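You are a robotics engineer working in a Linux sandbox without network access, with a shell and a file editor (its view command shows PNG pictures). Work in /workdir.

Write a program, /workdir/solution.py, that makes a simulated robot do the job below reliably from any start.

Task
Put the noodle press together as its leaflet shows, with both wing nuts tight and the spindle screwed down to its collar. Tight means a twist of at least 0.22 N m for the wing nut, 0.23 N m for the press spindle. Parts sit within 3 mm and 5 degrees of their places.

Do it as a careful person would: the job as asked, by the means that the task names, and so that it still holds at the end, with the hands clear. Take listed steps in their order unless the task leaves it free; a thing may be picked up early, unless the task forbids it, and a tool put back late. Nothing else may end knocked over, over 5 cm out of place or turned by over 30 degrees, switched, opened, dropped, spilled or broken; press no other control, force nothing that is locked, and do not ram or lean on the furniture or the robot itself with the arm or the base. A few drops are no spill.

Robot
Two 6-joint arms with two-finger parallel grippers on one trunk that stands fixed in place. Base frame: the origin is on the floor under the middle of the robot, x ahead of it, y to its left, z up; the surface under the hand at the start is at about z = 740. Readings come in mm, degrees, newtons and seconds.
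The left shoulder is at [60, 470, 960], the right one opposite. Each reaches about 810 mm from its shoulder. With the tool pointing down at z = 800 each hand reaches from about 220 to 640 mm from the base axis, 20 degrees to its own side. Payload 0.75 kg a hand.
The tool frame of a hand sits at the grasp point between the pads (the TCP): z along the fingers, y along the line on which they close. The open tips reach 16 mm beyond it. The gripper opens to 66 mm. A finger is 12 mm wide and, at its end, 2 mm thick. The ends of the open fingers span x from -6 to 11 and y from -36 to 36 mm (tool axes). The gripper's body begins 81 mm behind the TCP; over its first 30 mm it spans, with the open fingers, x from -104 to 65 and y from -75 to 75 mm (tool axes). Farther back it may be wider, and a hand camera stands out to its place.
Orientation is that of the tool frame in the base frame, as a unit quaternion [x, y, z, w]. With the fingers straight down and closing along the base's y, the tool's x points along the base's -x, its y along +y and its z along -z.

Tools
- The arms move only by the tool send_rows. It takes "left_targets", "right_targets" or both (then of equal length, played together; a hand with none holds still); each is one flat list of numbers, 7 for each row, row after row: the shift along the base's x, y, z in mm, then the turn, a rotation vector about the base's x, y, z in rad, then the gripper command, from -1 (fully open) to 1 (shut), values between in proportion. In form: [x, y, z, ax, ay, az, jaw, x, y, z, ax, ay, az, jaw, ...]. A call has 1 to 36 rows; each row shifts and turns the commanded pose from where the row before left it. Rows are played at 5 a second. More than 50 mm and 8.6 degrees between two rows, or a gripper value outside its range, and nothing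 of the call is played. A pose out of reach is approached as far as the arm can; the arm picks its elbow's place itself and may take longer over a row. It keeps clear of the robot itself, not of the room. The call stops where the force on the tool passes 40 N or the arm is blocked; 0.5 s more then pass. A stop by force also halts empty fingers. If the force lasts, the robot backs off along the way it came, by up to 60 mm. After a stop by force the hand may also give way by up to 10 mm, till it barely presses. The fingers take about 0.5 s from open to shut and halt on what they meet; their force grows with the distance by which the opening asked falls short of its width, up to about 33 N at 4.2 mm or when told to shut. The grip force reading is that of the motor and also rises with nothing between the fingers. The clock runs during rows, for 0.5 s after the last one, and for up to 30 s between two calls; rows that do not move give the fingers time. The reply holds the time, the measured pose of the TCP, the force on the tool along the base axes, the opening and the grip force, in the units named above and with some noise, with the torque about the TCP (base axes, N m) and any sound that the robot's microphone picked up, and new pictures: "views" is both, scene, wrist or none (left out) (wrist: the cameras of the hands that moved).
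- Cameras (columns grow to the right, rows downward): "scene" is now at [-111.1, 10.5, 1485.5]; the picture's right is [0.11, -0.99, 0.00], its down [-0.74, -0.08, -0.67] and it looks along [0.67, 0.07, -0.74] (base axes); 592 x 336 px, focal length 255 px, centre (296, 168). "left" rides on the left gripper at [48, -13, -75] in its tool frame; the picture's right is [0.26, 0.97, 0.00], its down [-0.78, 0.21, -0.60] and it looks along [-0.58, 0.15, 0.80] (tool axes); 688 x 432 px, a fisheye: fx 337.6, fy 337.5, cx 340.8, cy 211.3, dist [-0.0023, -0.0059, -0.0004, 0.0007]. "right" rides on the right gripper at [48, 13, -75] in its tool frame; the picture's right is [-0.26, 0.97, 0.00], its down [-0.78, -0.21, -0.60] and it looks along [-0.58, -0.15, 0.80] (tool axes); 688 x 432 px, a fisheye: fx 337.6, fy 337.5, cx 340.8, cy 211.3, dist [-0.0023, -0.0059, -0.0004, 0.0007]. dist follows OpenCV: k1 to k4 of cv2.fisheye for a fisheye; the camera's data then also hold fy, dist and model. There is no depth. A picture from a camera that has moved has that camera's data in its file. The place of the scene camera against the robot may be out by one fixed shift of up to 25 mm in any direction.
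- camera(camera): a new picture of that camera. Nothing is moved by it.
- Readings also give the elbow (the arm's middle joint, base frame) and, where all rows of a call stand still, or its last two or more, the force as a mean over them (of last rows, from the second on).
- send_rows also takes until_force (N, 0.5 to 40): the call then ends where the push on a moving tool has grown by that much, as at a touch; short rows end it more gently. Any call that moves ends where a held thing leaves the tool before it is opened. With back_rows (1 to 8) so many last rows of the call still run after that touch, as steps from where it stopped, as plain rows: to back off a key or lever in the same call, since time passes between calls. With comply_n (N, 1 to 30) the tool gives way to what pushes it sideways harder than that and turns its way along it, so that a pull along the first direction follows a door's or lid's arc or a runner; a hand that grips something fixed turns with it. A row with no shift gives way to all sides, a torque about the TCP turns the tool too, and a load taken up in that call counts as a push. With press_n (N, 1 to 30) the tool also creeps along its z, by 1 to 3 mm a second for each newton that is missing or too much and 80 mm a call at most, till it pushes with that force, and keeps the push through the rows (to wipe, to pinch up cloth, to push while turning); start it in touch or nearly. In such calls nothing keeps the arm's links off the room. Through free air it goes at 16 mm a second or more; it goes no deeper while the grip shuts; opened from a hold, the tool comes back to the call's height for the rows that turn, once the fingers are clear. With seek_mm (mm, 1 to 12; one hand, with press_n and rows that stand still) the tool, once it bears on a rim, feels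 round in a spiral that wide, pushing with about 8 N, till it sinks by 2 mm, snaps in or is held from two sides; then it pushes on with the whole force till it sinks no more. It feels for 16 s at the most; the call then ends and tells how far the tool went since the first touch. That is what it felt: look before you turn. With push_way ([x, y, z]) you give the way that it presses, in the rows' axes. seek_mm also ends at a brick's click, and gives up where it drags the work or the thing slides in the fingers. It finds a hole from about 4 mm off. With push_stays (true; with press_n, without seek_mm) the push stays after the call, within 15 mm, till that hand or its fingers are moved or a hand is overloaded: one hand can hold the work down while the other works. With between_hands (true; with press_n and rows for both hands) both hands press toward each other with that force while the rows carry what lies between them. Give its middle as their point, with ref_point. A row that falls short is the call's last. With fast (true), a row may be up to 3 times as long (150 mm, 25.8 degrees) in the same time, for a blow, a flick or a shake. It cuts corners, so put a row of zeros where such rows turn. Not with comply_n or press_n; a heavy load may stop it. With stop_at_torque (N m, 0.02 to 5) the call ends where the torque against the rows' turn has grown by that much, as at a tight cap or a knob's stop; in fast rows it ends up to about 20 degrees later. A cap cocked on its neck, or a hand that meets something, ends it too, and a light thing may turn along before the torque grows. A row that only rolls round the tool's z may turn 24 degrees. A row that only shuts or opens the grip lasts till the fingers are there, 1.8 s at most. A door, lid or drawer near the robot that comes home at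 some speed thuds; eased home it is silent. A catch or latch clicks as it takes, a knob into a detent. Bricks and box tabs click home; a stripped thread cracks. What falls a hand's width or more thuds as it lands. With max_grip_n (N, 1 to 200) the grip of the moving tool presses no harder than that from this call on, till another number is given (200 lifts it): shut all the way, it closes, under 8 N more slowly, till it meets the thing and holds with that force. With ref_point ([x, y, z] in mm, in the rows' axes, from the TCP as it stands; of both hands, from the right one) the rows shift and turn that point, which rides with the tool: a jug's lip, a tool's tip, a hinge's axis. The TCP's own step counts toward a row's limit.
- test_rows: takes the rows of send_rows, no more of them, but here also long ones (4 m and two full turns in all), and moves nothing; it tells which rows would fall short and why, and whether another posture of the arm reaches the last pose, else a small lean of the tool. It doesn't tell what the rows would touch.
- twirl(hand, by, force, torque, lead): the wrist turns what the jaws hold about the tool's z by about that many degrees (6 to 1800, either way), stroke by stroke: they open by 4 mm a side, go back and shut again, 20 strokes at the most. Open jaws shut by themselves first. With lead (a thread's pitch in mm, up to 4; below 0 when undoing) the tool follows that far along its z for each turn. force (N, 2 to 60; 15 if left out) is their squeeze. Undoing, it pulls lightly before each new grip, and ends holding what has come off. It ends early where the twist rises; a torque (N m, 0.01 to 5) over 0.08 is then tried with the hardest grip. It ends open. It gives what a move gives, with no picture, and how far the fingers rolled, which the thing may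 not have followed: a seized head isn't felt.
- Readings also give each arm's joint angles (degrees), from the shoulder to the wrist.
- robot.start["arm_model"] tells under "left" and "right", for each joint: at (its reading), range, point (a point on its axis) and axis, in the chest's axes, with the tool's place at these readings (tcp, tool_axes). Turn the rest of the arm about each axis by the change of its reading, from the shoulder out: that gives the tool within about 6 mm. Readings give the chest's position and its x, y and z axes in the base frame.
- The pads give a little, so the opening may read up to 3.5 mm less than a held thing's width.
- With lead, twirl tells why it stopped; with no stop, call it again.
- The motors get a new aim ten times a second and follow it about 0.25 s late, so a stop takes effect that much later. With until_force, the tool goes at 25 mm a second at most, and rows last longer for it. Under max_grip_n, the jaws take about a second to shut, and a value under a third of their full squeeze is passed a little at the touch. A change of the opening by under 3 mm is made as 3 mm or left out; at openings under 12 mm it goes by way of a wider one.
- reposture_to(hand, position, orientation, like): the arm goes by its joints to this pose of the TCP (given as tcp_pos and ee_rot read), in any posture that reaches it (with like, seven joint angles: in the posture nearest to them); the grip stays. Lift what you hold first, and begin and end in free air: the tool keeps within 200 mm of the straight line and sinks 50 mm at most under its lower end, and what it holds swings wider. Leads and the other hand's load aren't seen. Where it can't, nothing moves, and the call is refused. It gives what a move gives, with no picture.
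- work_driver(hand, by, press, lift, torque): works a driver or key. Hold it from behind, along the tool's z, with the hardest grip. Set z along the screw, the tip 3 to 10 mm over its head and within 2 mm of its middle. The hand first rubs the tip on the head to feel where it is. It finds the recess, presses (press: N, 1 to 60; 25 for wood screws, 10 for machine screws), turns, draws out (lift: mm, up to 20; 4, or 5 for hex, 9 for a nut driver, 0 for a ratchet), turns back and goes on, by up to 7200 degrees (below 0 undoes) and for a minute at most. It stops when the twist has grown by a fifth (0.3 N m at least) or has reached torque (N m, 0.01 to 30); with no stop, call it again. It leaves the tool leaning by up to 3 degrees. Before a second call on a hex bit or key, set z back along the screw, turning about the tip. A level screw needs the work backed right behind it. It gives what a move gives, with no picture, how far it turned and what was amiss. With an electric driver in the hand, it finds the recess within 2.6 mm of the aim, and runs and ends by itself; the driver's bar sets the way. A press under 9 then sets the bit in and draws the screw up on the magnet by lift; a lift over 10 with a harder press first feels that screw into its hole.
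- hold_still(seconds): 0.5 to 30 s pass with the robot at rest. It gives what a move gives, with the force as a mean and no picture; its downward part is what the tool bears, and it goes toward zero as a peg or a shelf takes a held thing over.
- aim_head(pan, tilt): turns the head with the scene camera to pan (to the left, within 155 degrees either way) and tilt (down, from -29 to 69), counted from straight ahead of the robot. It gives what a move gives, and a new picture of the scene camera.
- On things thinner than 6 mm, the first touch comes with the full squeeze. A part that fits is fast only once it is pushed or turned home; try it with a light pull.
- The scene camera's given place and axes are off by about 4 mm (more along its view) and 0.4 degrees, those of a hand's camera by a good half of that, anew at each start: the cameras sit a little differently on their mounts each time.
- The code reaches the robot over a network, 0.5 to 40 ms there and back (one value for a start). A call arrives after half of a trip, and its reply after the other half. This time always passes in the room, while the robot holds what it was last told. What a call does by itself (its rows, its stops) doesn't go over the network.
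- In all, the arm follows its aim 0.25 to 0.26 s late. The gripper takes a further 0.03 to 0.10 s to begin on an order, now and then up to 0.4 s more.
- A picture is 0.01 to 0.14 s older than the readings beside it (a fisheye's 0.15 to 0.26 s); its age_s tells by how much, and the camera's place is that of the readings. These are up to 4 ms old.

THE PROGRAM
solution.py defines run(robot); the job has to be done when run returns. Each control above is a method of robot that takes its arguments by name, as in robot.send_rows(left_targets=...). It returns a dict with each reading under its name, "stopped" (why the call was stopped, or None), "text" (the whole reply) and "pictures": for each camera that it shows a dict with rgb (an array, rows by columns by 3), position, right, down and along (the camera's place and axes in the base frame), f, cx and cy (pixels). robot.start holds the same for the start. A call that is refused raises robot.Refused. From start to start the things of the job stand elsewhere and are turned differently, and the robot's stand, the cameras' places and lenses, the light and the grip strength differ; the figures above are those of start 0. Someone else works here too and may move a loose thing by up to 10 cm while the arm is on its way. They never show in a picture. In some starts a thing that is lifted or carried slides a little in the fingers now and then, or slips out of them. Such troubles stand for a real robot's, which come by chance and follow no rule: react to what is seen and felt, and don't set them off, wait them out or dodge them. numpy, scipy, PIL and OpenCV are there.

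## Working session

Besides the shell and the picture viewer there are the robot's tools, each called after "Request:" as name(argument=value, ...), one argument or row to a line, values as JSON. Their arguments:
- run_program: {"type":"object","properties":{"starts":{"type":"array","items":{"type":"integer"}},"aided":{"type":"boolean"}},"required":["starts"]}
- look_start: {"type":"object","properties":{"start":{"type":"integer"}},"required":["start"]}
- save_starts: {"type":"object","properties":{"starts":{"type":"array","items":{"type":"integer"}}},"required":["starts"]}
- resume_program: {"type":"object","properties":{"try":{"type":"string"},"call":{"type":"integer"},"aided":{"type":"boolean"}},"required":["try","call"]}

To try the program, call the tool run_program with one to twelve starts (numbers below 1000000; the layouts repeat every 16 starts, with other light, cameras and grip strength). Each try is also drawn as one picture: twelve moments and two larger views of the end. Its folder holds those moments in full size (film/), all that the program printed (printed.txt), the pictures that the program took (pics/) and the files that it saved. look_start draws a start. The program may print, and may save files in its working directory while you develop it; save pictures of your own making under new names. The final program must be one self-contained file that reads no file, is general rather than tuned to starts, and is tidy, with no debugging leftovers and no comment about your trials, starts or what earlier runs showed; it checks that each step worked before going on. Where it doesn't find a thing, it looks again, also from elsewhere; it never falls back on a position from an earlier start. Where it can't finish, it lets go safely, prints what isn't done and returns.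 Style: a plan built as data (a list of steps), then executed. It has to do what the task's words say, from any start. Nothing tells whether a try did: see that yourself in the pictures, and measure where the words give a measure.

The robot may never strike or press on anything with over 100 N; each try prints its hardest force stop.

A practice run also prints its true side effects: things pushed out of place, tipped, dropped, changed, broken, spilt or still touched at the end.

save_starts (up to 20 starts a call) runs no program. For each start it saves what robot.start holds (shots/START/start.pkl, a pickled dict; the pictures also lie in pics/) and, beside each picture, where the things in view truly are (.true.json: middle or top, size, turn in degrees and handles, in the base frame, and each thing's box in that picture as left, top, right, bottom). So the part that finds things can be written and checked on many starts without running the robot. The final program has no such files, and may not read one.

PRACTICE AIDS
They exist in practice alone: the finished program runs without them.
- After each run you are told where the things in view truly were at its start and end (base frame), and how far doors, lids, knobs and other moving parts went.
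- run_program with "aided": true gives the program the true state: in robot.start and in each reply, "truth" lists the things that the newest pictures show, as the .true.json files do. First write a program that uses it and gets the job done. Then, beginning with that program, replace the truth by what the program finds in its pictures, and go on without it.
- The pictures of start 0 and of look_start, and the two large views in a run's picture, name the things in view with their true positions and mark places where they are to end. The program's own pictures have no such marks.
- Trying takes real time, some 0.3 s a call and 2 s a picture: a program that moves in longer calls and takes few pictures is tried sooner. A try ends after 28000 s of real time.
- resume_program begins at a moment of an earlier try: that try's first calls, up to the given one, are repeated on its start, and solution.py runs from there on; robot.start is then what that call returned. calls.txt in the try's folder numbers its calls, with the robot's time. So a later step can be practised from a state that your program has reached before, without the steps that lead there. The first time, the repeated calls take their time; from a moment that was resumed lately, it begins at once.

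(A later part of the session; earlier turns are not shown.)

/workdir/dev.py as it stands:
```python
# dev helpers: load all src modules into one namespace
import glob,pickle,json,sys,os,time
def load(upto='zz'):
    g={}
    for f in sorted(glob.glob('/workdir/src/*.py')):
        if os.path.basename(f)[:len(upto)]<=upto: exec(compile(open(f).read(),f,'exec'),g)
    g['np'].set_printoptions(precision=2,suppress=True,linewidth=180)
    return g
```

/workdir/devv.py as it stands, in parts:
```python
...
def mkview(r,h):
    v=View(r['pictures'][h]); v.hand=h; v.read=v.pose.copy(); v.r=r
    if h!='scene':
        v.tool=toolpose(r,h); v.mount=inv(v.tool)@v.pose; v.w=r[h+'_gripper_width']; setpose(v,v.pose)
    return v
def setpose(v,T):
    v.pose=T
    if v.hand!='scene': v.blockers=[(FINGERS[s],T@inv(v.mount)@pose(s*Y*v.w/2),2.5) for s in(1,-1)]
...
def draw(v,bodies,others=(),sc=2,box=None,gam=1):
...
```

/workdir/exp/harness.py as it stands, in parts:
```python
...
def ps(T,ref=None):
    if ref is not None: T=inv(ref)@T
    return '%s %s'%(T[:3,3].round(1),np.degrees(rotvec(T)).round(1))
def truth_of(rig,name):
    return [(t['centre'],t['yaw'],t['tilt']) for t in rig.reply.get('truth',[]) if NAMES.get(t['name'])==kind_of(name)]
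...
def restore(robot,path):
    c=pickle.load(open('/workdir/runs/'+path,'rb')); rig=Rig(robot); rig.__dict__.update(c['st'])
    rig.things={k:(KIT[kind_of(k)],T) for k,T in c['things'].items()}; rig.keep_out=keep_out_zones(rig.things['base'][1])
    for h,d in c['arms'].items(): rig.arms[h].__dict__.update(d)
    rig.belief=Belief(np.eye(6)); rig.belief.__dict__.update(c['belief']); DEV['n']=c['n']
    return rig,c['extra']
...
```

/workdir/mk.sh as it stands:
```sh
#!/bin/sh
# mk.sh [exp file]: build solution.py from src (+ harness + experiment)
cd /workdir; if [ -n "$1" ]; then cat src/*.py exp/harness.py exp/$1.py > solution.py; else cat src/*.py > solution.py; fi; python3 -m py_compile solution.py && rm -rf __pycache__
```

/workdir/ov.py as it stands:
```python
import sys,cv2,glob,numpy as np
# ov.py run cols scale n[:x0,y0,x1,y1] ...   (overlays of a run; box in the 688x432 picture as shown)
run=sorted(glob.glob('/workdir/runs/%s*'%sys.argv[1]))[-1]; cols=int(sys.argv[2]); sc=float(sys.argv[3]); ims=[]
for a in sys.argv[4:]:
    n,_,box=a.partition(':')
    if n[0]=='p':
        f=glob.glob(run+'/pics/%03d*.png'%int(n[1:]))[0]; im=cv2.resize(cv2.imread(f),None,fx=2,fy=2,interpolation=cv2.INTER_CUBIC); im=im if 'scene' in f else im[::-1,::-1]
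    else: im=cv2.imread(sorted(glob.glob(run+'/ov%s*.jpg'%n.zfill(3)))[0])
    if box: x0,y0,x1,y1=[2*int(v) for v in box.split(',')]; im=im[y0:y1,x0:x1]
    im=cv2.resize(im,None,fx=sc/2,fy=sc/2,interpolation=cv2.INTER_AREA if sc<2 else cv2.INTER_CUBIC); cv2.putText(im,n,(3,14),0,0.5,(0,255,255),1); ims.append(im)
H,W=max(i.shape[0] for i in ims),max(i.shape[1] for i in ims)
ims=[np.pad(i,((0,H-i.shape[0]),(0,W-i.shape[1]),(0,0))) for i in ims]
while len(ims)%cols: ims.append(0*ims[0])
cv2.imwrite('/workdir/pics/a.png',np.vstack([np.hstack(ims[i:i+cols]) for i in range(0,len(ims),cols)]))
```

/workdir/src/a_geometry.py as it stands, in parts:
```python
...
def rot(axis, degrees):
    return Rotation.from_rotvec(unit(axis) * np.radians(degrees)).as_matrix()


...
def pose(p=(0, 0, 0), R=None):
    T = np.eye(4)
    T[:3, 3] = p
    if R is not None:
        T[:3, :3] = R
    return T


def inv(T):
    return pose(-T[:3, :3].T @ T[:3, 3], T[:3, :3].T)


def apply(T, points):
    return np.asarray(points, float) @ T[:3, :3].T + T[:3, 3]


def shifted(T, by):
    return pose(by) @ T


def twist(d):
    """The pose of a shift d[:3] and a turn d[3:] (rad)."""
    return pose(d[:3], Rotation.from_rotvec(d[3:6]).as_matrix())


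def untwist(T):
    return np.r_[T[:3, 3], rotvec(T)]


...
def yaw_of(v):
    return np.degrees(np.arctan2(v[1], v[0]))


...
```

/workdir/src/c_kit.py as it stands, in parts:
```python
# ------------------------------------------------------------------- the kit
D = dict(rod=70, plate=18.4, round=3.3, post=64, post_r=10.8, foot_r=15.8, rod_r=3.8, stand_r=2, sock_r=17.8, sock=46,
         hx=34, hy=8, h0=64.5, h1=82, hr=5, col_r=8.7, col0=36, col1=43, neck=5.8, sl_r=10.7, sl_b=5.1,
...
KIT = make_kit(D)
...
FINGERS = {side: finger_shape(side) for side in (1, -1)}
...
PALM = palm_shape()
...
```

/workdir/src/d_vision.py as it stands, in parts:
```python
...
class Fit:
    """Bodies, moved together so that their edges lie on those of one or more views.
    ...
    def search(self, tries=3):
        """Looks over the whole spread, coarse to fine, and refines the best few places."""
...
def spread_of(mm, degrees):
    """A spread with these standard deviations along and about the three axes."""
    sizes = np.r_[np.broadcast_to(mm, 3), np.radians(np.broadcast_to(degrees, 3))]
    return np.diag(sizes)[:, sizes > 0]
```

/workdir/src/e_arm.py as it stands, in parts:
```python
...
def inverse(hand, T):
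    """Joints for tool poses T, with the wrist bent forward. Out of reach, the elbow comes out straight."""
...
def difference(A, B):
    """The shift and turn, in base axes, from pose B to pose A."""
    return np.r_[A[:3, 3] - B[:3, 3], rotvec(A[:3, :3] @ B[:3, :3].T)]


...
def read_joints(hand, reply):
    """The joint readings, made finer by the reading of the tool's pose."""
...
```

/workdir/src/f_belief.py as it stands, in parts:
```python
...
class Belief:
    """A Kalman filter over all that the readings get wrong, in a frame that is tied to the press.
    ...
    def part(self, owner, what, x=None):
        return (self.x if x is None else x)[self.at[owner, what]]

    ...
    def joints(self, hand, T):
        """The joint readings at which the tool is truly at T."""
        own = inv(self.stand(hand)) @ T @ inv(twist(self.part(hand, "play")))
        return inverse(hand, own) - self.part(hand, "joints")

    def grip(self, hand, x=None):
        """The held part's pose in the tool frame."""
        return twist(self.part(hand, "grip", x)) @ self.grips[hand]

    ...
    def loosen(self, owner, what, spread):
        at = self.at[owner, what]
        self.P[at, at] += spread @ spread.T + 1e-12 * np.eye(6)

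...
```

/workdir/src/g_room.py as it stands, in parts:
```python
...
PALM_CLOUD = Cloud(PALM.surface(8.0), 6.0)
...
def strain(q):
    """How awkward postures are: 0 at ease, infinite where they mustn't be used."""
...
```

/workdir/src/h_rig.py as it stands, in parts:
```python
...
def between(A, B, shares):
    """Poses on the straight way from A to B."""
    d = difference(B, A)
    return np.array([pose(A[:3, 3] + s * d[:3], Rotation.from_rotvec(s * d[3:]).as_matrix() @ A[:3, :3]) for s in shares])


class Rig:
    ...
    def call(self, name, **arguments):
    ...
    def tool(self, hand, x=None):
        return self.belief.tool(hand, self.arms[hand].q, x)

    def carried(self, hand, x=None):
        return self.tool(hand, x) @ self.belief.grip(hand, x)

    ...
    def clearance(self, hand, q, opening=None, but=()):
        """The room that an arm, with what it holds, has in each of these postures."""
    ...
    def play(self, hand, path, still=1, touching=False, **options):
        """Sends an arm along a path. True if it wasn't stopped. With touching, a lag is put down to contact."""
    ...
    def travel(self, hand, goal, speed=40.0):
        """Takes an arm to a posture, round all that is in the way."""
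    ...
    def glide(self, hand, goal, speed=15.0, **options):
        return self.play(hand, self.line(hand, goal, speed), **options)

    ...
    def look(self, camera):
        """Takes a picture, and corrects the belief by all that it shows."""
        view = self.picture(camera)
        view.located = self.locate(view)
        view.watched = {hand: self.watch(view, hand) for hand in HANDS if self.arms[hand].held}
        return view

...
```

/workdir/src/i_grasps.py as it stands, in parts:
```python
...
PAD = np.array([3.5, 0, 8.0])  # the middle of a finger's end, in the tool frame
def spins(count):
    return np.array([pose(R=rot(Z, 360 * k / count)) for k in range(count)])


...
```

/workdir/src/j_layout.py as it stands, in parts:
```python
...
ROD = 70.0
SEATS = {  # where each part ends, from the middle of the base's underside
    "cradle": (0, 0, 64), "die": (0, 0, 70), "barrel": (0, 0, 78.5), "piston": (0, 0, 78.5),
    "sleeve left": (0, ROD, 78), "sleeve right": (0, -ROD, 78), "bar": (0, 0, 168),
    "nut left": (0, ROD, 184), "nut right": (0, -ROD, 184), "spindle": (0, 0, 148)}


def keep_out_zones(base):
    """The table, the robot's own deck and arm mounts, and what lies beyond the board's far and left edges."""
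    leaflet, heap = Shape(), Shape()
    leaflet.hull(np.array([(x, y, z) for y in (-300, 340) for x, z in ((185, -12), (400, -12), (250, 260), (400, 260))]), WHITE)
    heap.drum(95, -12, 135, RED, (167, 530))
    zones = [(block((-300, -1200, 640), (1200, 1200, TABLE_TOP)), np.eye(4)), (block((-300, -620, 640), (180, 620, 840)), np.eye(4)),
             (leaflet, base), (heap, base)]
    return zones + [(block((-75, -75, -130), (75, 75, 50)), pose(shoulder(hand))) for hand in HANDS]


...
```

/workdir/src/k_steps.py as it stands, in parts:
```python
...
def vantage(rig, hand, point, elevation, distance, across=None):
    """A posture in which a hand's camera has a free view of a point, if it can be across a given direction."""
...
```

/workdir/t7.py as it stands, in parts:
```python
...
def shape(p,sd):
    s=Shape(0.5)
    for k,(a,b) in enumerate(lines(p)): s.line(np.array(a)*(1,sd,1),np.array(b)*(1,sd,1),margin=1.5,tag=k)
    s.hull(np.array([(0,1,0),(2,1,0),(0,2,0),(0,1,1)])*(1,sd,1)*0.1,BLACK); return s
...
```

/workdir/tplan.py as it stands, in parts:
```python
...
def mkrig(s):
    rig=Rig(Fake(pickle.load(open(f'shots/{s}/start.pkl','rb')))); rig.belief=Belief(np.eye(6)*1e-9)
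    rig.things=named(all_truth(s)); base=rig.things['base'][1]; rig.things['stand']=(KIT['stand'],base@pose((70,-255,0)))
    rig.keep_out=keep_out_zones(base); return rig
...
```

```bash
cd /workdir && cat > exp/e10.py <<'EOF'
def main(robot):
    rig,_=restore(robot,'014_start3/cp_hover.pkl'); base=rig.things['base'][1]; h='left'; arm=rig.arms[h]
    def target(r,d=(0,0)): return base@pose((d[0],d[1],210+r))@inv(rig.belief.grip(h))
    def st(tag): print(tag,ps(rig.carried(h),base@pose(210*Z)))
    rig.glide(h,shifted(rig.tool(h),10*Z),6); rig.glide(h,target(10),6); st('up')
    rng=np.random.default_rng(0); off=np.zeros(6)
    def peck(d):
        nonlocal off
        A=rig.belief.tool(h,arm.aim); up,low=[pose(off[:3])@T@pose(R=T[:3,:3].T@Rotation.from_rotvec(off[3:]).as_matrix()@T[:3,:3]) for T in (target(8,d),target(-10,d))]
        path=[*between(A,pose(np.r_[A[:2,3],up[2,3]],A[:3,:3]),(0.5,1)),up,up,*between(up,low,(.15,.35,.55,.75,.9,1))]
        rig.play(h,rig.belief.joints(h,np.array(path)),touching=True)
        e=difference(target(0,d),rig.tool(h)); e[2]=0; off=off+0.6*e; st('peck %s'%np.round(d,1))
    for k in range(5): peck((0,0))
    for k in range(16): peck(2.0*np.array([np.cos(k*np.pi/8),np.sin(k*np.pi/8)]))
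    for d in [(3,0),(-3,0),(0,3),(0,-3)]:
        peck(d); peck(d)
        if rig.carried(h)[2,3]-base[2,3]>207:
            q0=arm.q
            r=rig.call('send_rows',left_targets=[0,0,0,0,0,0,1]*2,press_n=3,seek_mm=5,push_way=[0,0,-1]); st('seek'); print(r['stopped'],r['clock'],r['text'].split('\n')[-1])
            arm.aim=arm.q; arm.side=np.sign(arm.q-q0); rig.glide(h,target(20),8); rig.glide(h,target(10),6); off=np.zeros(6); st('up')
    rig.belief.loosen(h,'grip',spread_of(1,(3,3,1)))
    rig.look('right'); print('grip',ps(inv(rig.belief.grip(h))))
EOF
./mk.sh e10
```

```text
(no output)
```

Request:
resume_program(
  try="014_start3",
  call=15,
  aided=true,
)

```text
start 3: the program ran to its end; ended at 136 s after 35 calls; force stops 0; side effects: none; picture: runs/016_start3/film.png
truly, at the start (base frame, mm): cradle plate middle [276.0, 287.0, 759.0], turned -110.0 degrees; noodle die middle [256.0, -68.0, 764.0], turned 1.0 degrees; press barrel middle [443.0, 227.0, 789.0], turned -15.0 degrees; piston middle [438.0, 337.0, 781.0], turned 103.0 degrees; spacer sleeve middle [477.0, -207.0, 807.0], turned -90.0 degrees; spacer sleeve middle [477.0, -257.0, 807.0], turned -90.0 degrees; cross bar middle [375.0, 318.0, 760.0], turned 86.0 degrees; wing nut middle [221.0, 31.0, 748.0], turned -109.0 degrees; wing nut middle [394.0, -243.0, 761.0], turned -118.0 degrees; press spindle middle [477.0, -315.0, 803.0], turned 0.0 degrees; press base middle [407.0, -10.0, 857.0], turned -90.0 degrees; noodle press board middle [407.0, -10.0, 746.0], turned -90.0 degrees; drying stand middle [477.0, -265.0, 775.0], turned -90.0 degrees; noodle press leaflet middle [722.0, -21.0, 873.0], turned -91.0 degrees
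truly, at the end (base frame, mm): cradle plate middle [404.0, -12.0, 834.0], turned -90.0 degrees; noodle die middle [256.0, -68.0, 764.0], turned 1.0 degrees; press barrel middle [443.0, 227.0, 789.0], turned -15.0 degrees; piston middle [438.0, 337.0, 781.0], turned 103.0 degrees; spacer sleeve middle [477.0, -207.0, 807.0], turned -90.0 degrees; spacer sleeve middle [477.0, -257.0, 807.0], turned -90.0 degrees; cross bar middle [375.0, 318.0, 760.0], turned 86.0 degrees; wing nut middle [221.0, 31.0, 748.0], turned -109.0 degrees; wing nut middle [395.0, -240.0, 760.0], turned -118.0 degrees; press spindle middle [477.0, -315.0, 803.0], turned 0.0 degrees; press base middle [404.0, -11.0, 857.0], turned -90.0 degrees; noodle press board middle [407.0, -10.0, 746.0], turned -90.0 degrees; drying stand middle [477.0, -265.0, 775.0], turned -90.0 degrees; noodle press leaflet middle [722.0, -21.0, 873.0], turned -91.0 degrees
up [ 2.7 -2.4  1.9] [0.5 0.3 0. ]
peck [0 0] [-1.5  1.1 -1.3] [-0.5 -0.4  0.1]
peck [0 0] [ 1.1  1.1 -4.3] [-0.1 -0.   0.3]
peck [0 0] [-0.3  0.4 -7. ] [ 0.4 -0.  -0.2]
peck [0 0] [-0.3  0.3 -9.1] [-0.   0.5  0.2]
peck [0 0] [-0.6 -0.2 -7. ] [-0.1 -0.4 -0.1]
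peck [2. 0.] [ 2.   0.2 -5.2] [-0.1  0.1  0.2]
peck [1.8 0.8] [ 2.4  0.5 -5.3] [ 0.1 -0.6 -0.1]
peck [1.4 1.4] [ 0.5  0.7 -7. ] [-0.1  0.3 -0.2]
peck [0.8 1.8] [-1.1  0.2 -5.1] [ 0.  -0.1 -0.1]
peck [0. 2.] [-0.7  0.6 -4.6] [-0.4  0.2 -0.2]
peck [-0.8  1.8] [-1.1  4.4 -5.2] [ 0.7  0.1 -0. ]
peck [-1.4  1.4] [-1.5  0.6  3.7] [-0.8 -0.6  0.1]
peck [-1.8  0.8] [-2.   1.1  3.9] [-0.3 -0.6  0.1]
peck [-2.  0.] [-0.5  0.3  3.8] [-0.3  0.2  0.1]
peck [-1.8 -0.8] [-1.5 -1.   3.9] [ 0.1 -0.3 -0.1]
peck [-1.4 -1.4] [-1.2 -1.   3.9] [-0.1  0.3  0. ]
peck [-0.8 -1.8] [-1.4 -3.3  4.1] [ 0.  -0.2 -0.2]
peck [-0. -2.] [ 0.2 -1.2  4.2] [-0.3 -0.1  0.4]
peck [ 0.8 -1.8] [ 2.4 -1.2  4.2] [0.3 0.  0.1]
peck [ 1.4 -1.4] [ 0.8 -1.8  4. ] [-0.4  0.1 -0.1]
peck [ 1.8 -0.8] [3.2 0.6 4.3] [ 0.3 -0.   0.1]
peck [3 0] [2.3 0.1 4.3] [-0.1 -0.  -0. ]
peck [3 0] [3.4 1.9 4.4] [ 0.2 -0.4 -0.1]
seek [ -1.6   6.4 -67.9] [-4.   4.7 -0.6]
None 114.7 head pan, tilt: [-5.0, 57.6]
up [ 0.1  5.2 -0.6] [ 1.9  1.4 -0.3]
 #44 send_rows STOPPED stopped in row 6 (left hand): the held thing left the tool; the commanded pose is now the measured one []
 #44 ['heard: thud']
peck [-3  0] [ -7.7 -16.5  21.7] [-3.3 -2.2 -1.2]
peck [-3  0] [ 2.6 12.2 -9.2] [1.7 1.5 1.2]
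peck [0 3] [ -1.4   4.1 -13.1] [ 1.   0.6 -0. ]
peck [0 3] [ -0.2   5.2 -13.5] [ 0.4  0.6 -0.1]
peck [ 0 -3] [-1.7 -5.3 -8.5] [-0.4 -0.2 -0.3]
peck [ 0 -3] [  1.8  -1.1 -11.6] [0.5 0.  0.6]
 #50 look right loc 0.38/146 z3.4 | cradle 0.41/131 z3.9 mid [410.4 -10.5 964.5] [-1.7 -6.7  2.4] truth [([404.0, -12.0, 834.0], -90.0, 0)]
grip [-28.6   0.1  17.7] [124.5 122.1 -20.8]
real time 182 s, calls 50
```

```bash
cd /workdir && ls runs/016_start3/film; python3 ov.py 016 1 1.3 50
```

```text
00_36s.png
01_42s.png
02_53s.png
03_58s.png
04_69s.png
05_75s.png
06_86s.png
07_91s.png
08_102s.png
09_115s.png
10_130s.png
11_136s.png
```

View /workdir/pics/a.png

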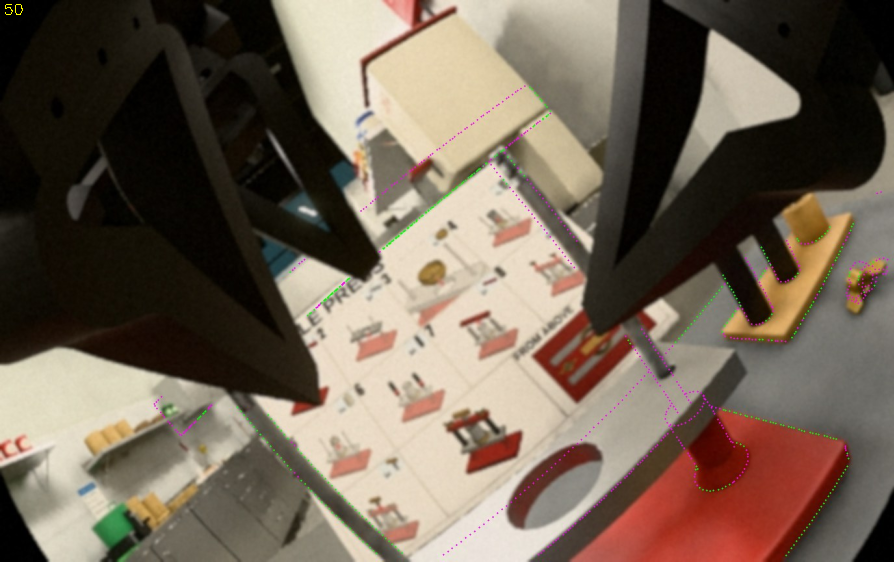

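```bash
cd /workdir && ls runs/016_start3/pics; cat > t8.py <<'EOF'
from devv import *
import json,glob
np.set_printoptions(precision=2,suppress=True)
f=sorted(glob.glob('runs/016_start3/pics/*right.png'))[-1]
d=json.load(open(f[:-4]+'.json')); print(d.keys())
L=pickle.load(open('runs/016_start3/log.pkl','rb')); r=L[-1][3]; r['pictures']['right']['rgb']=cv2.imread(f)[...,::-1]
v=mkview(r,'right')
c=pickle.load(open('runs/014_start3/cp_hover.pkl','rb')); B=Belief(np.eye(6)); B.__dict__.update(c['belief'])
setpose(v,B.tool('right',read_joints('right',r))@v.mount@twist(B.part('right','mount')))
base=pose((404,-11,752))
fit=Fit([v],[(KIT['base'],base)],base@pose(100*Z),spread_of(2,0.5),[(KIT['cradle'],base@pose(70*Z))]).search(); base=fit.pose; print(fit.share,base[:3,3])
fit=Fit([v],[(KIT['cradle'],base@pose(70*Z))],base@pose(70*Z),spread_of((.5,.5,6),(2,2,.5)),[(KIT['base'],base)]).search(); print(fit.share,untwist(inv(base)@fit.pose))
cv2.imwrite('pics/a.png',draw(v,[(KIT['base'],base),(KIT['cradle'],fit.pose)],sc=3,box=(0,0,330,240)))
print([t for t in r['truth'] if 'cradle' in t['name']])
EOF
python3 t8.py
```

```text
022_right.json
022_right.png
072_right.json
072_right.png
dict_keys(['position', 'right', 'down', 'along', 'f', 'cx', 'cy', 'fy', 'dist', 'model', 'age_s'])
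0.7370751152538854 [404.24 -11.05 751.39]
0.592107628474104 [-0.1  -0.61 73.39 -0.    0.01 -0.  ]
[{'name': 'cradle plate', 'centre': [404.0, -12.0, 834.0], 'size': [176.0, 62.0, 14.0], 'yaw': -90.0, 'tilt': 0, 'foot_top_z': [827.0, 841.0]}]
```

View /workdir/pics/a.png

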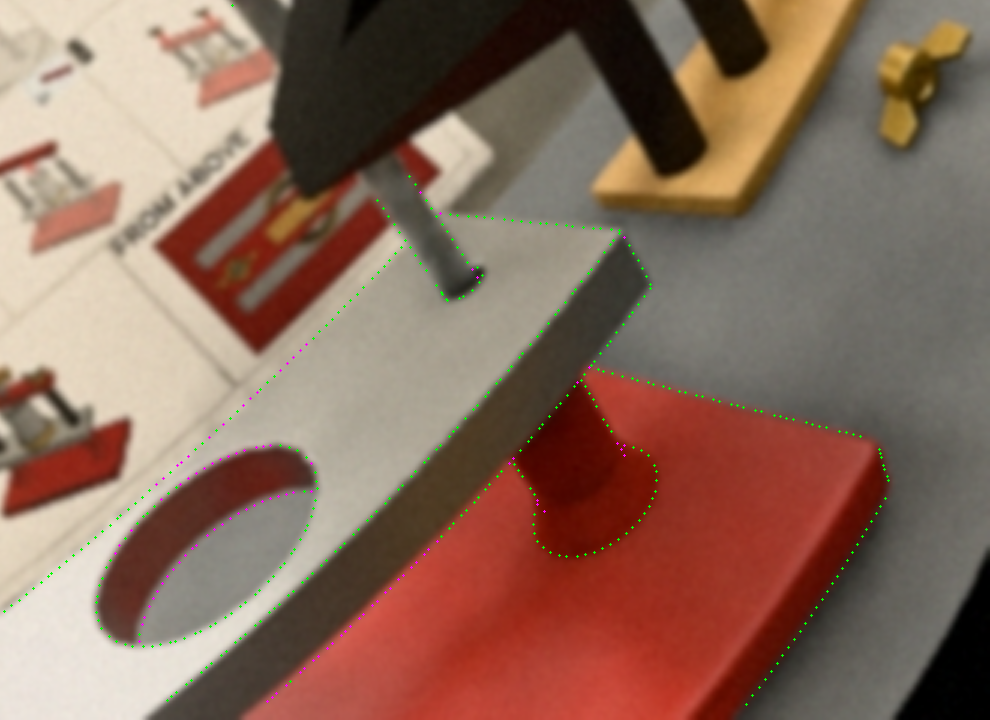

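```bash
cd /workdir && python3 -c "
import cv2
im=cv2.imread('runs/016_start3/film.png'); print(im.shape)
a=cv2.imread('runs/016_start3/film/11_136s.png'); print(a.shape)
cv2.imwrite('pics/a.png',im[im.shape[0]//2:])
"
```

```text
(1000, 1280, 3)
(400, 640, 3)
```

View /workdir/pics/a.png

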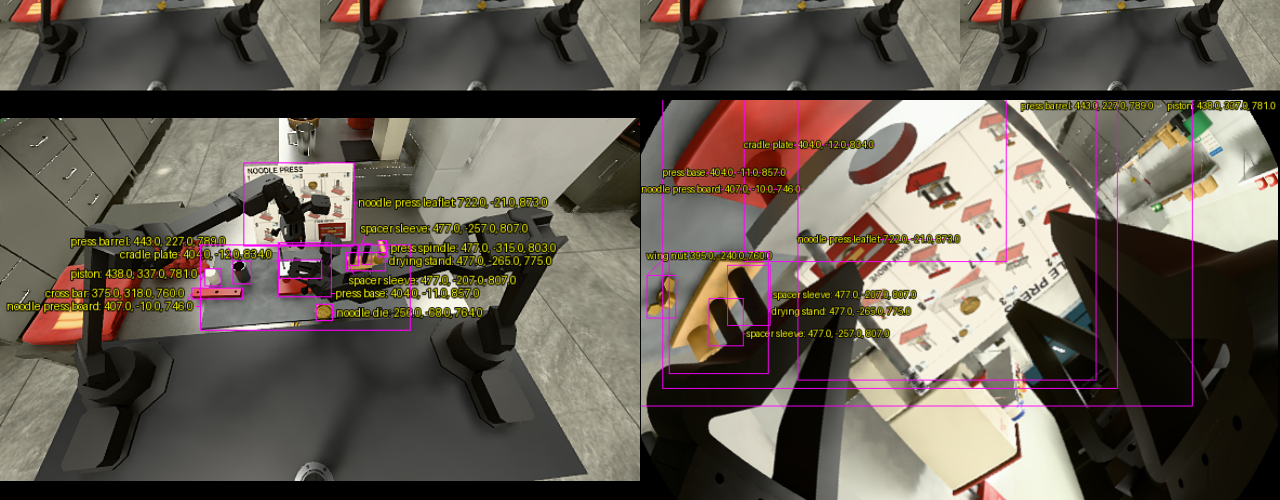

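```bash
cd /workdir && tail -2 runs/016_start3/calls.txt && cat > exp/e11.py <<'EOF'
def main(robot):
    rig,_=restore(robot,'014_start3/cp_hover.pkl'); h='left'; arm=rig.arms[h]
    for k,a in rig.arms.items(): a.q=a.aim=read_joints(k,robot.start)
    arm.held=None; base=pose((404,-11,752)); rig.things['base']=(KIT['base'],base); rig.things['cradle']=(KIT['cradle'],base@pose(74*Z))
    rig.glide(h,shifted(rig.tool(h),40*Z),8)
    rig.travel('right',vantage(rig,'right',apply(base,(0,-70,66)),0,110))
    rig.look('right'); print(truth_of(rig,'cradle'))
    T=base@pose((0,42,88),rot(X,-10)@np.c_[Y,X,-Z])@pose(-16*Z)
    rig.glide(h,shifted(T,15*Z),8)
    for d in (-10,-30,-50):
        rig.glide(h,shifted(T,d*Z),5,touching=True); print(d,ps(rig.tool(h),base),rig.reply[h+'_contact_force'])
    rig.look('right'); print(truth_of(rig,'cradle'))
EOF
./mk.sh e11
```

```text
49 135.2 s send_rows
50 135.9 s send_rows
```

Request:
resume_program(
  try="016_start3",
  call=50,
  aided=true,
)

```text
start 3: the program ran to its end; ended at 168 s after 8 calls; force stops 2, the hardest at 50 N; side effects: press base is still touched; picture: runs/017_start3/film.png
truly, at the start (base frame, mm): cradle plate middle [276.0, 287.0, 759.0], turned -110.0 degrees; noodle die middle [256.0, -68.0, 764.0], turned 1.0 degrees; press barrel middle [443.0, 227.0, 789.0], turned -15.0 degrees; piston middle [438.0, 337.0, 781.0], turned 103.0 degrees; spacer sleeve middle [477.0, -207.0, 807.0], turned -90.0 degrees; spacer sleeve middle [477.0, -257.0, 807.0], turned -90.0 degrees; cross bar middle [375.0, 318.0, 760.0], turned 86.0 degrees; wing nut middle [221.0, 31.0, 748.0], turned -109.0 degrees; wing nut middle [394.0, -243.0, 761.0], turned -118.0 degrees; press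 spindle middle [477.0, -315.0, 803.0], turned 0.0 degrees; press base middle [407.0, -10.0, 857.0], turned -90.0 degrees; noodle press board middle [407.0, -10.0, 746.0], turned -90.0 degrees; drying stand middle [477.0, -265.0, 775.0], turned -90.0 degrees; noodle press leaflet middle [722.0, -21.0, 873.0], turned -91.0 degrees
truly, at the end (base frame, mm): cradle plate middle [406.0, -10.0, 834.0], turned -91.0 degrees; noodle die middle [256.0, -68.0, 764.0], turned 1.0 degrees; press barrel middle [443.0, 227.0, 789.0], turned -15.0 degrees; piston middle [438.0, 337.0, 781.0], turned 103.0 degrees; spacer sleeve middle [477.0, -207.0, 807.0], turned -90.0 degrees; spacer sleeve middle [477.0, -257.0, 807.0], turned -90.0 degrees; cross bar middle [375.0, 318.0, 760.0], turned 86.0 degrees; wing nut middle [221.0, 31.0, 748.0], turned -109.0 degrees; wing nut middle [395.0, -240.0, 760.0], turned -118.0 degrees; press spindle middle [477.0, -315.0, 803.0], turned 0.0 degrees; press base middle [406.0, -10.0, 857.0], turned -91.0 degrees; noodle press board middle [407.0, -10.0, 746.0], turned -90.0 degrees; drying stand middle [477.0, -265.0, 775.0], turned -90.0 degrees; noodle press leaflet middle [722.0, -21.0, 873.0], turned -91.0 degrees
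 #18 look right loc 0.49/140 z1.2
[([405.0, -11.0, 834.0], -91.0, 0)]
-10 [ -9.4  29.2 125.8] [121.6 118.6 -10.5] [-14.5, 1.4, 29.4]
 #21 send_rows STOPPED stopped in row 5 (left hand): the force on the tool passed its limit at 50 N (the readings are from after the stop); the commanded pose is now the measured one []
-30 [ -7.8  28.7 125.8] [120.9 118.3 -10.6] [-3.1, 4.3, -0.3]
 #22 send_rows STOPPED stopped in row 13 (left hand): the force on the tool passed its limit at 41 N (the readings are from after the stop); the commanded pose is now the measured one []
-50 [ -3.8  21.7 127.1] [119.5 115.7 -11.5] [-4.5, 5.1, -0.4]
 #23 look right loc 0.51/142 z0.4
[([406.0, -10.0, 834.0], -91.0, 0)]
real time 33 s, calls 23
```

```bash
cd /workdir && ls runs/017_start3/pics; f=$(ls runs/017_start3/pics/*right.png | head -2 | tail -1); python3 -c "
import cv2,glob,numpy as np
f=sorted(glob.glob('runs/017_start3/pics/*right.png'))
a=cv2.imread(f[-1])[::-1,::-1]; b=cv2.imread(sorted(glob.glob('runs/017_start3/ov*.jpg'))[-1])
cv2.imwrite('pics/a.png',np.hstack([cv2.resize(a,None,fx=2,fy=2,interpolation=cv2.INTER_CUBIC)[200:860,300:1000],b[200:860,300:1000]]))"
```

```text
072_right.json
072_right.png
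076_right.json
076_right.png
082_right.json
082_right.png
```

View /workdir/pics/a.png

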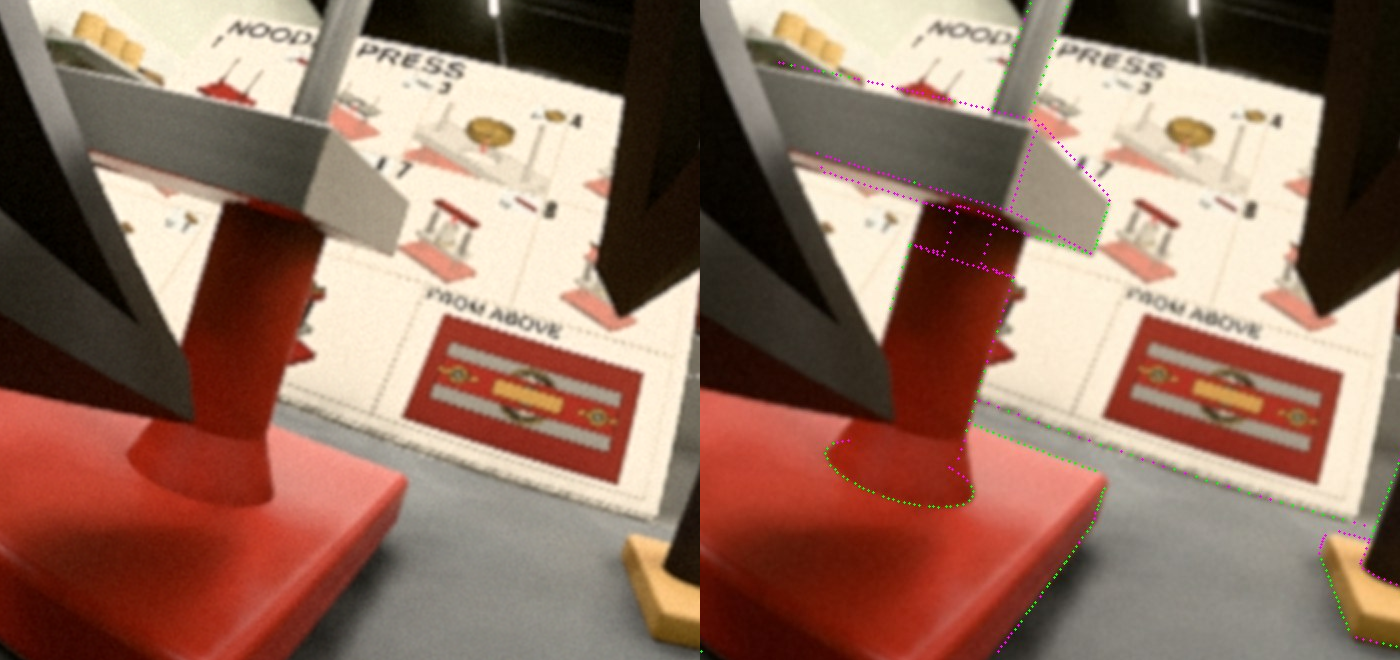

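```bash
cd /workdir && ls runs/010_start9/*.jpg runs/008_start9/*.jpg; python3 ov.py 014 1 4 15:490,285,590,400; cp pics/a.png pics/b.png; python3 ov.py 010 1 1 23; python3 - <<'EOF'
import cv2,numpy as np
a=cv2.imread('/workdir/pics/a.png'); b=cv2.imread('/workdir/pics/b.png')
a=cv2.resize(a,None,fx=1.5,fy=1.5); b=np.pad(b,((0,a.shape[0]-b.shape[0]),(0,0),(0,0)))
cv2.imwrite('/workdir/pics/a.png',np.hstack([b,a]))
EOF
```

```text
runs/008_start9/ov000left.jpg
runs/008_start9/ov000right.jpg
runs/010_start9/ov000left.jpg
runs/010_start9/ov000right.jpg
runs/010_start9/ov003.jpg
runs/010_start9/ov007.jpg
runs/010_start9/ov016.jpg
runs/010_start9/ov018.jpg
runs/010_start9/ov021.jpg
runs/010_start9/ov023.jpg
```

View /workdir/pics/a.png

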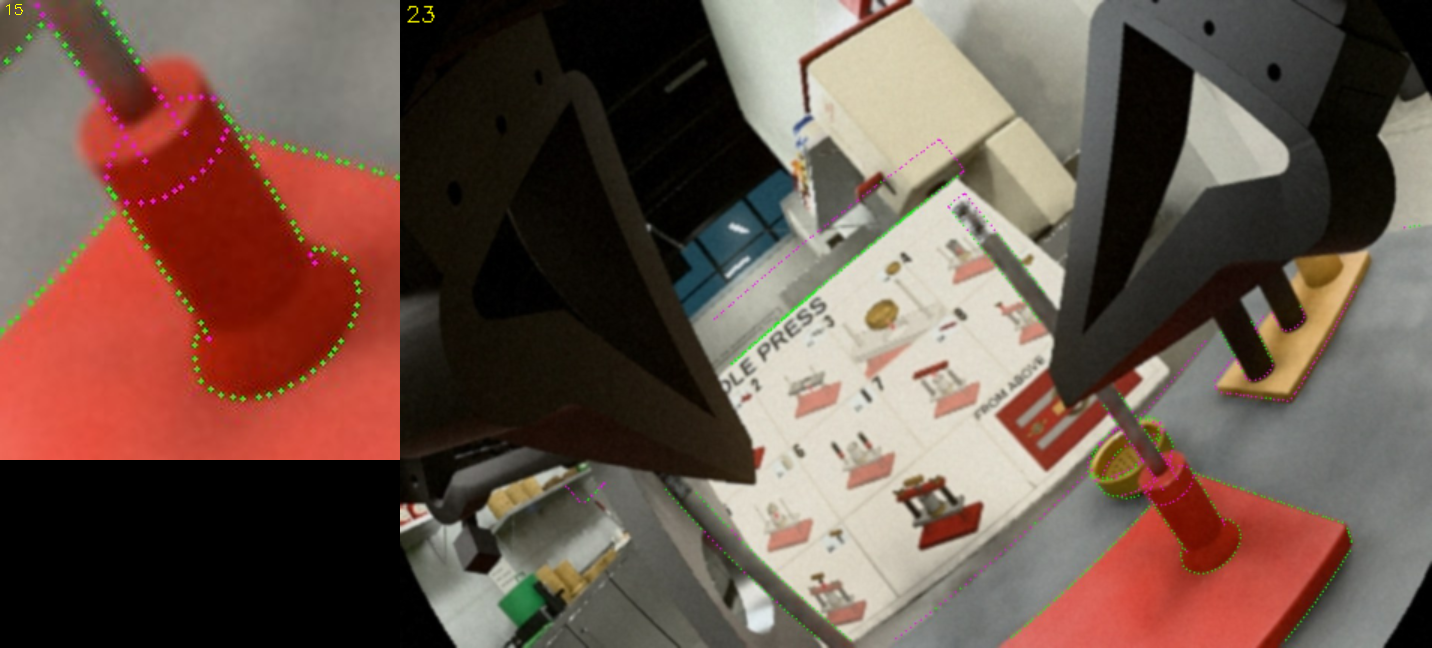

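```bash
cd /workdir
sed -i 's/post=64,/post=75,/' src/c_kit.py
python3 - <<'EOF'
import re
p='/workdir/src/j_layout.py'; s=open(p).read()
a=s.index('SEATS = {'); b=s.index('def keep_out_zones')
s=s[:a]+'''SEATS = {  # where each part ends, from the middle of the base's underside
    "cradle": (0, 0, 75), "die": (0, 0, 81), "barrel": (0, 0, 89.5), "piston": (0, 0, 89.5),
    "sleeve left": (0, ROD, 89), "sleeve right": (0, -ROD, 89), "bar": (0, 0, 179),
    "nut left": (0, ROD, 195), "nut right": (0, -ROD, 195), "spindle": (0, 0, 159)}


'''+s[b:]
open(p,'w').write(s)
EOF
cat > t8.py <<'EOF'
from devv import *
np.set_printoptions(precision=0,suppress=True,linewidth=200)
for bx,by in [(357,90),(407,-10),(407,40),(407,-110),(457,40),(457,-60),(457,90),(507,-60),(507,-10),(507,90)]:
    base=pose((bx,by,752)); h='left' if by>0 else 'right'; s=1 if h=='left' else -1; out=[]
    for lean in (15,20,25,30):
        G=pose((-27.6,0,9.5),rot(X,-lean*s)@np.c_[Y*s,X*s,-Z])@pose(-PAD)
        q=inverse(h,base@pose(218*Z)@G); T=np.array([base@pose(z*Z)@G for z in range(75,220,5)])
        out.append('%d: q2 %.0f room %.1f'%(lean,np.degrees(q[2]),PALM_CLOUD.clearance(T,[(KIT['base'],base)]).min()+6))
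    print(bx,by,h,out)
EOF
python3 t8.py
```

```text
357 90 left ['15: q2 87 room 1.7', '20: q2 91 room 0.8', '25: q2 95 room -1.8', '30: q2 99 room -1.2']
407 -10 right ['15: q2 54 room 1.7', '20: q2 61 room 0.8', '25: q2 67 room -0.1', '30: q2 73 room -2.6']
407 40 left ['15: q2 64 room 1.7', '20: q2 70 room 0.8', '25: q2 75 room -1.8', '30: q2 80 room -1.2']
407 -110 right ['15: q2 81 room 1.7', '20: q2 85 room 0.8', '25: q2 89 room -0.1', '30: q2 93 room -2.6']
457 40 left ['15: q2 49 room 1.7', '20: q2 56 room 0.8', '25: q2 62 room -1.8', '30: q2 68 room -1.2']
457 -60 right ['15: q2 56 room 1.7', '20: q2 62 room 0.8', '25: q2 67 room -0.1', '30: q2 72 room -2.6']
457 90 left ['15: q2 64 room 1.7', '20: q2 69 room 0.8', '25: q2 74 room -1.8', '30: q2 78 room -1.2']
507 -60 right ['15: q2 33 room 1.7', '20: q2 43 room 0.8', '25: q2 51 room -0.1', '30: q2 57 room -2.6']
507 -10 right ['15: q2 11 room 1.7', '20: q2 11 room 0.8', '25: q2 26 room -0.1', '30: q2 39 room -2.6']
507 90 left ['15: q2 46 room 1.7', '20: q2 53 room 0.8', '25: q2 59 room -1.8', '30: q2 64 room -1.2']
```

```bash
cd /workdir && cat > t8.py <<'EOF'
from tplan import *
np.set_printoptions(precision=0,suppress=True,linewidth=200)
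base=pose((457,40,752))
for d in (18,22,26,30):
  out=[]
  for lean in (50,53,56):
    G=pose((0,d,10),rot(X,-lean)@np.c_[Y,X,-Z])@pose(-PAD); zs=np.arange(75,220,2)
    T=np.array([base@pose(z*Z)@G for z in zs]); c=PALM_CLOUD.clearance(T,[(KIT['base'],base)])+6
    low=min(apply(G,PALM.corners)[:,2]); tip=min(apply(G,FINGERS[1].corners)[:,2])
    out.append('%d: room %.1f (above 95: %.1f) free down to %d; palm z %.1f tip z %.1f'%(lean,c.min(),c[zs>95].min(),zs[c<2].max() if (c<2).any() else 75,low,tip))
  print(d,out)
for s in range(16):
    rig=mkrig(s); T=rig.things['cradle'][1]; G=pose((0,24,11),rot(X,-54)@np.c_[Y,X,-Z])@pose(-PAD); out=[]
    for k in spins(2):
        q=inverse('left',T@k@G); out.append('%s strain %.1f room %.0f'%(np.degrees(q).round(),strain(q),rig.clearance('left',q[None],66,['cradle','board'])[0]))
    print(s,T[:2,3],round(yaw_of(T[:3,1])),out)
EOF
python3 t8.py
```

```text
18 ['50: room -0.0 (above 95: 1.5) free down to 119; palm z 15.3 tip z 0.9', '53: room -2.9 (above 95: -0.4) free down to 123; palm z 10.2 tip z 1.1', '56: room 1.5 (above 95: 1.6) free down to 125; palm z 5.1 tip z 1.3']
22 ['50: room -0.5 (above 95: -0.4) free down to 119; palm z 15.3 tip z 0.9', '53: room -0.7 (above 95: 1.5) free down to 121; palm z 10.2 tip z 1.1', '56: room -0.3 (above 95: 5.0) free down to 77; palm z 5.1 tip z 1.3']
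26 ['50: room -2.5 (above 95: 1.4) free down to 119; palm z 15.3 tip z 0.9', '53: room 2.5 (above 95: 5.0) free down to 75; palm z 10.2 tip z 1.1', '56: room -0.3 (above 95: 8.8) free down to 77; palm z 5.1 tip z 1.3']
30 ['50: room 0.9 (above 95: 4.8) free down to 79; palm z 15.3 tip z 0.9', '53: room 1.9 (above 95: 8.8) free down to 75; palm z 10.2 tip z 1.1', '56: room 1.3 (above 95: 12.7) free down to 75; palm z 5.1 tip z 1.3']
0 [319. 354.] 73 ['[ 12.  35. 125. -52.  65. 161.] strain 0.3 room 13', '[ -56.   38.  116.   42.   72. -159.] strain 0.2 room 13']
1 [242. 340.] 90 ['[  18.   31.  152.  -73.   53. -177.] strain inf room -19', '[ -60.   39.  115.   24.   78. -167.] strain 0.6 room -19']
2 [342. 290.] 90 ['[  2.  33. 134. -79.  56. 164.] strain 0.4 room 7', '[ -53.   49.   89.   29.   89. -156.] strain 0.1 room 7']
3 [276. 287.] 70 ['[ -1.  33. 134. -63.  59. 165.] strain 0.5 room 1', '[ -67.   41.  109.   34.   78. -160.] strain 0.2 room -27']
4 [276. 380.] 71 ['[ 18.  33. 132. -46.  64. 167.] strain 0.6 room 13', '[ -60.   34.  128.   41.   67. -165.] strain 0.5 room -25']
5 [292. 140.] 90 ['[ -31.   32.  136. -113.   49.  167.] strain 0.6 room 1', '[ -66.   68.   49.   21.  114. -156.] strain inf room -2']
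6 [392. 190.] 90 ['[-15.  37. 120. -88.  51. 151.] strain 0.0 room 7', '[ -55.   69.   45.   30.  111. -146.] strain inf room 7']
7 [392. 240.] 90 ['[ -7.  36. 122. -81.  54. 154.] strain 0.0 room 13', '[ -52.   60.   65.   31.  101. -149.] strain 1.4 room 1']
8 [292. 140.] 90 ['[ -31.   32.  136. -113.   49.  167.] strain 0.6 room 7', '[ -66.   68.   49.   21.  114. -156.] strain inf room 7']
9 [342. 190.] 90 ['[-18.  34. 131. -96.  51. 161.] strain 0.2 room 7', '[ -59.   62.   59.   26.  106. -153.] strain inf room 1']
10 [390. 265.] 89 ['[ -3.  36. 123. -77.  56. 154.] strain 0.0 room 13', '[ -50.   56.   74.   32.   96. -150.] strain 0.5 room 9']
11 [323. 373.] -85 ['[ -46.   42.  107.   31.   80. -160.] strain 0.2 room 13', '[ 21.  32. 138. -68.  57. 168.] strain 0.7 room 12']
12 [292. 240.] 90 ['[-10.  31. 143. -96.  53. 173.] strain inf room 13', '[ -61.   51.   85.   23.   94. -160.] strain 0.5 room 13']
13 [392. 340.] 90 ['[ 10.  36. 122. -66.  61. 155.] strain 0.0 room 7', '[ -44.   49.   90.   36.   86. -152.] strain 0.0 room 7']
14 [385. 322.] 95 ['[  8.  35. 128. -75.  57. 158.] strain 0.1 room 13', '[ -45.   51.   85.   32.   91. -153.] strain 0.1 room 13']
15 [292. 339.] 81 ['[ 12.  32. 137. -62.  59. 168.] strain 0.7 room 9', '[ -58.   40.  112.   33.   76. -161.] strain 0.3 room -3']
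```

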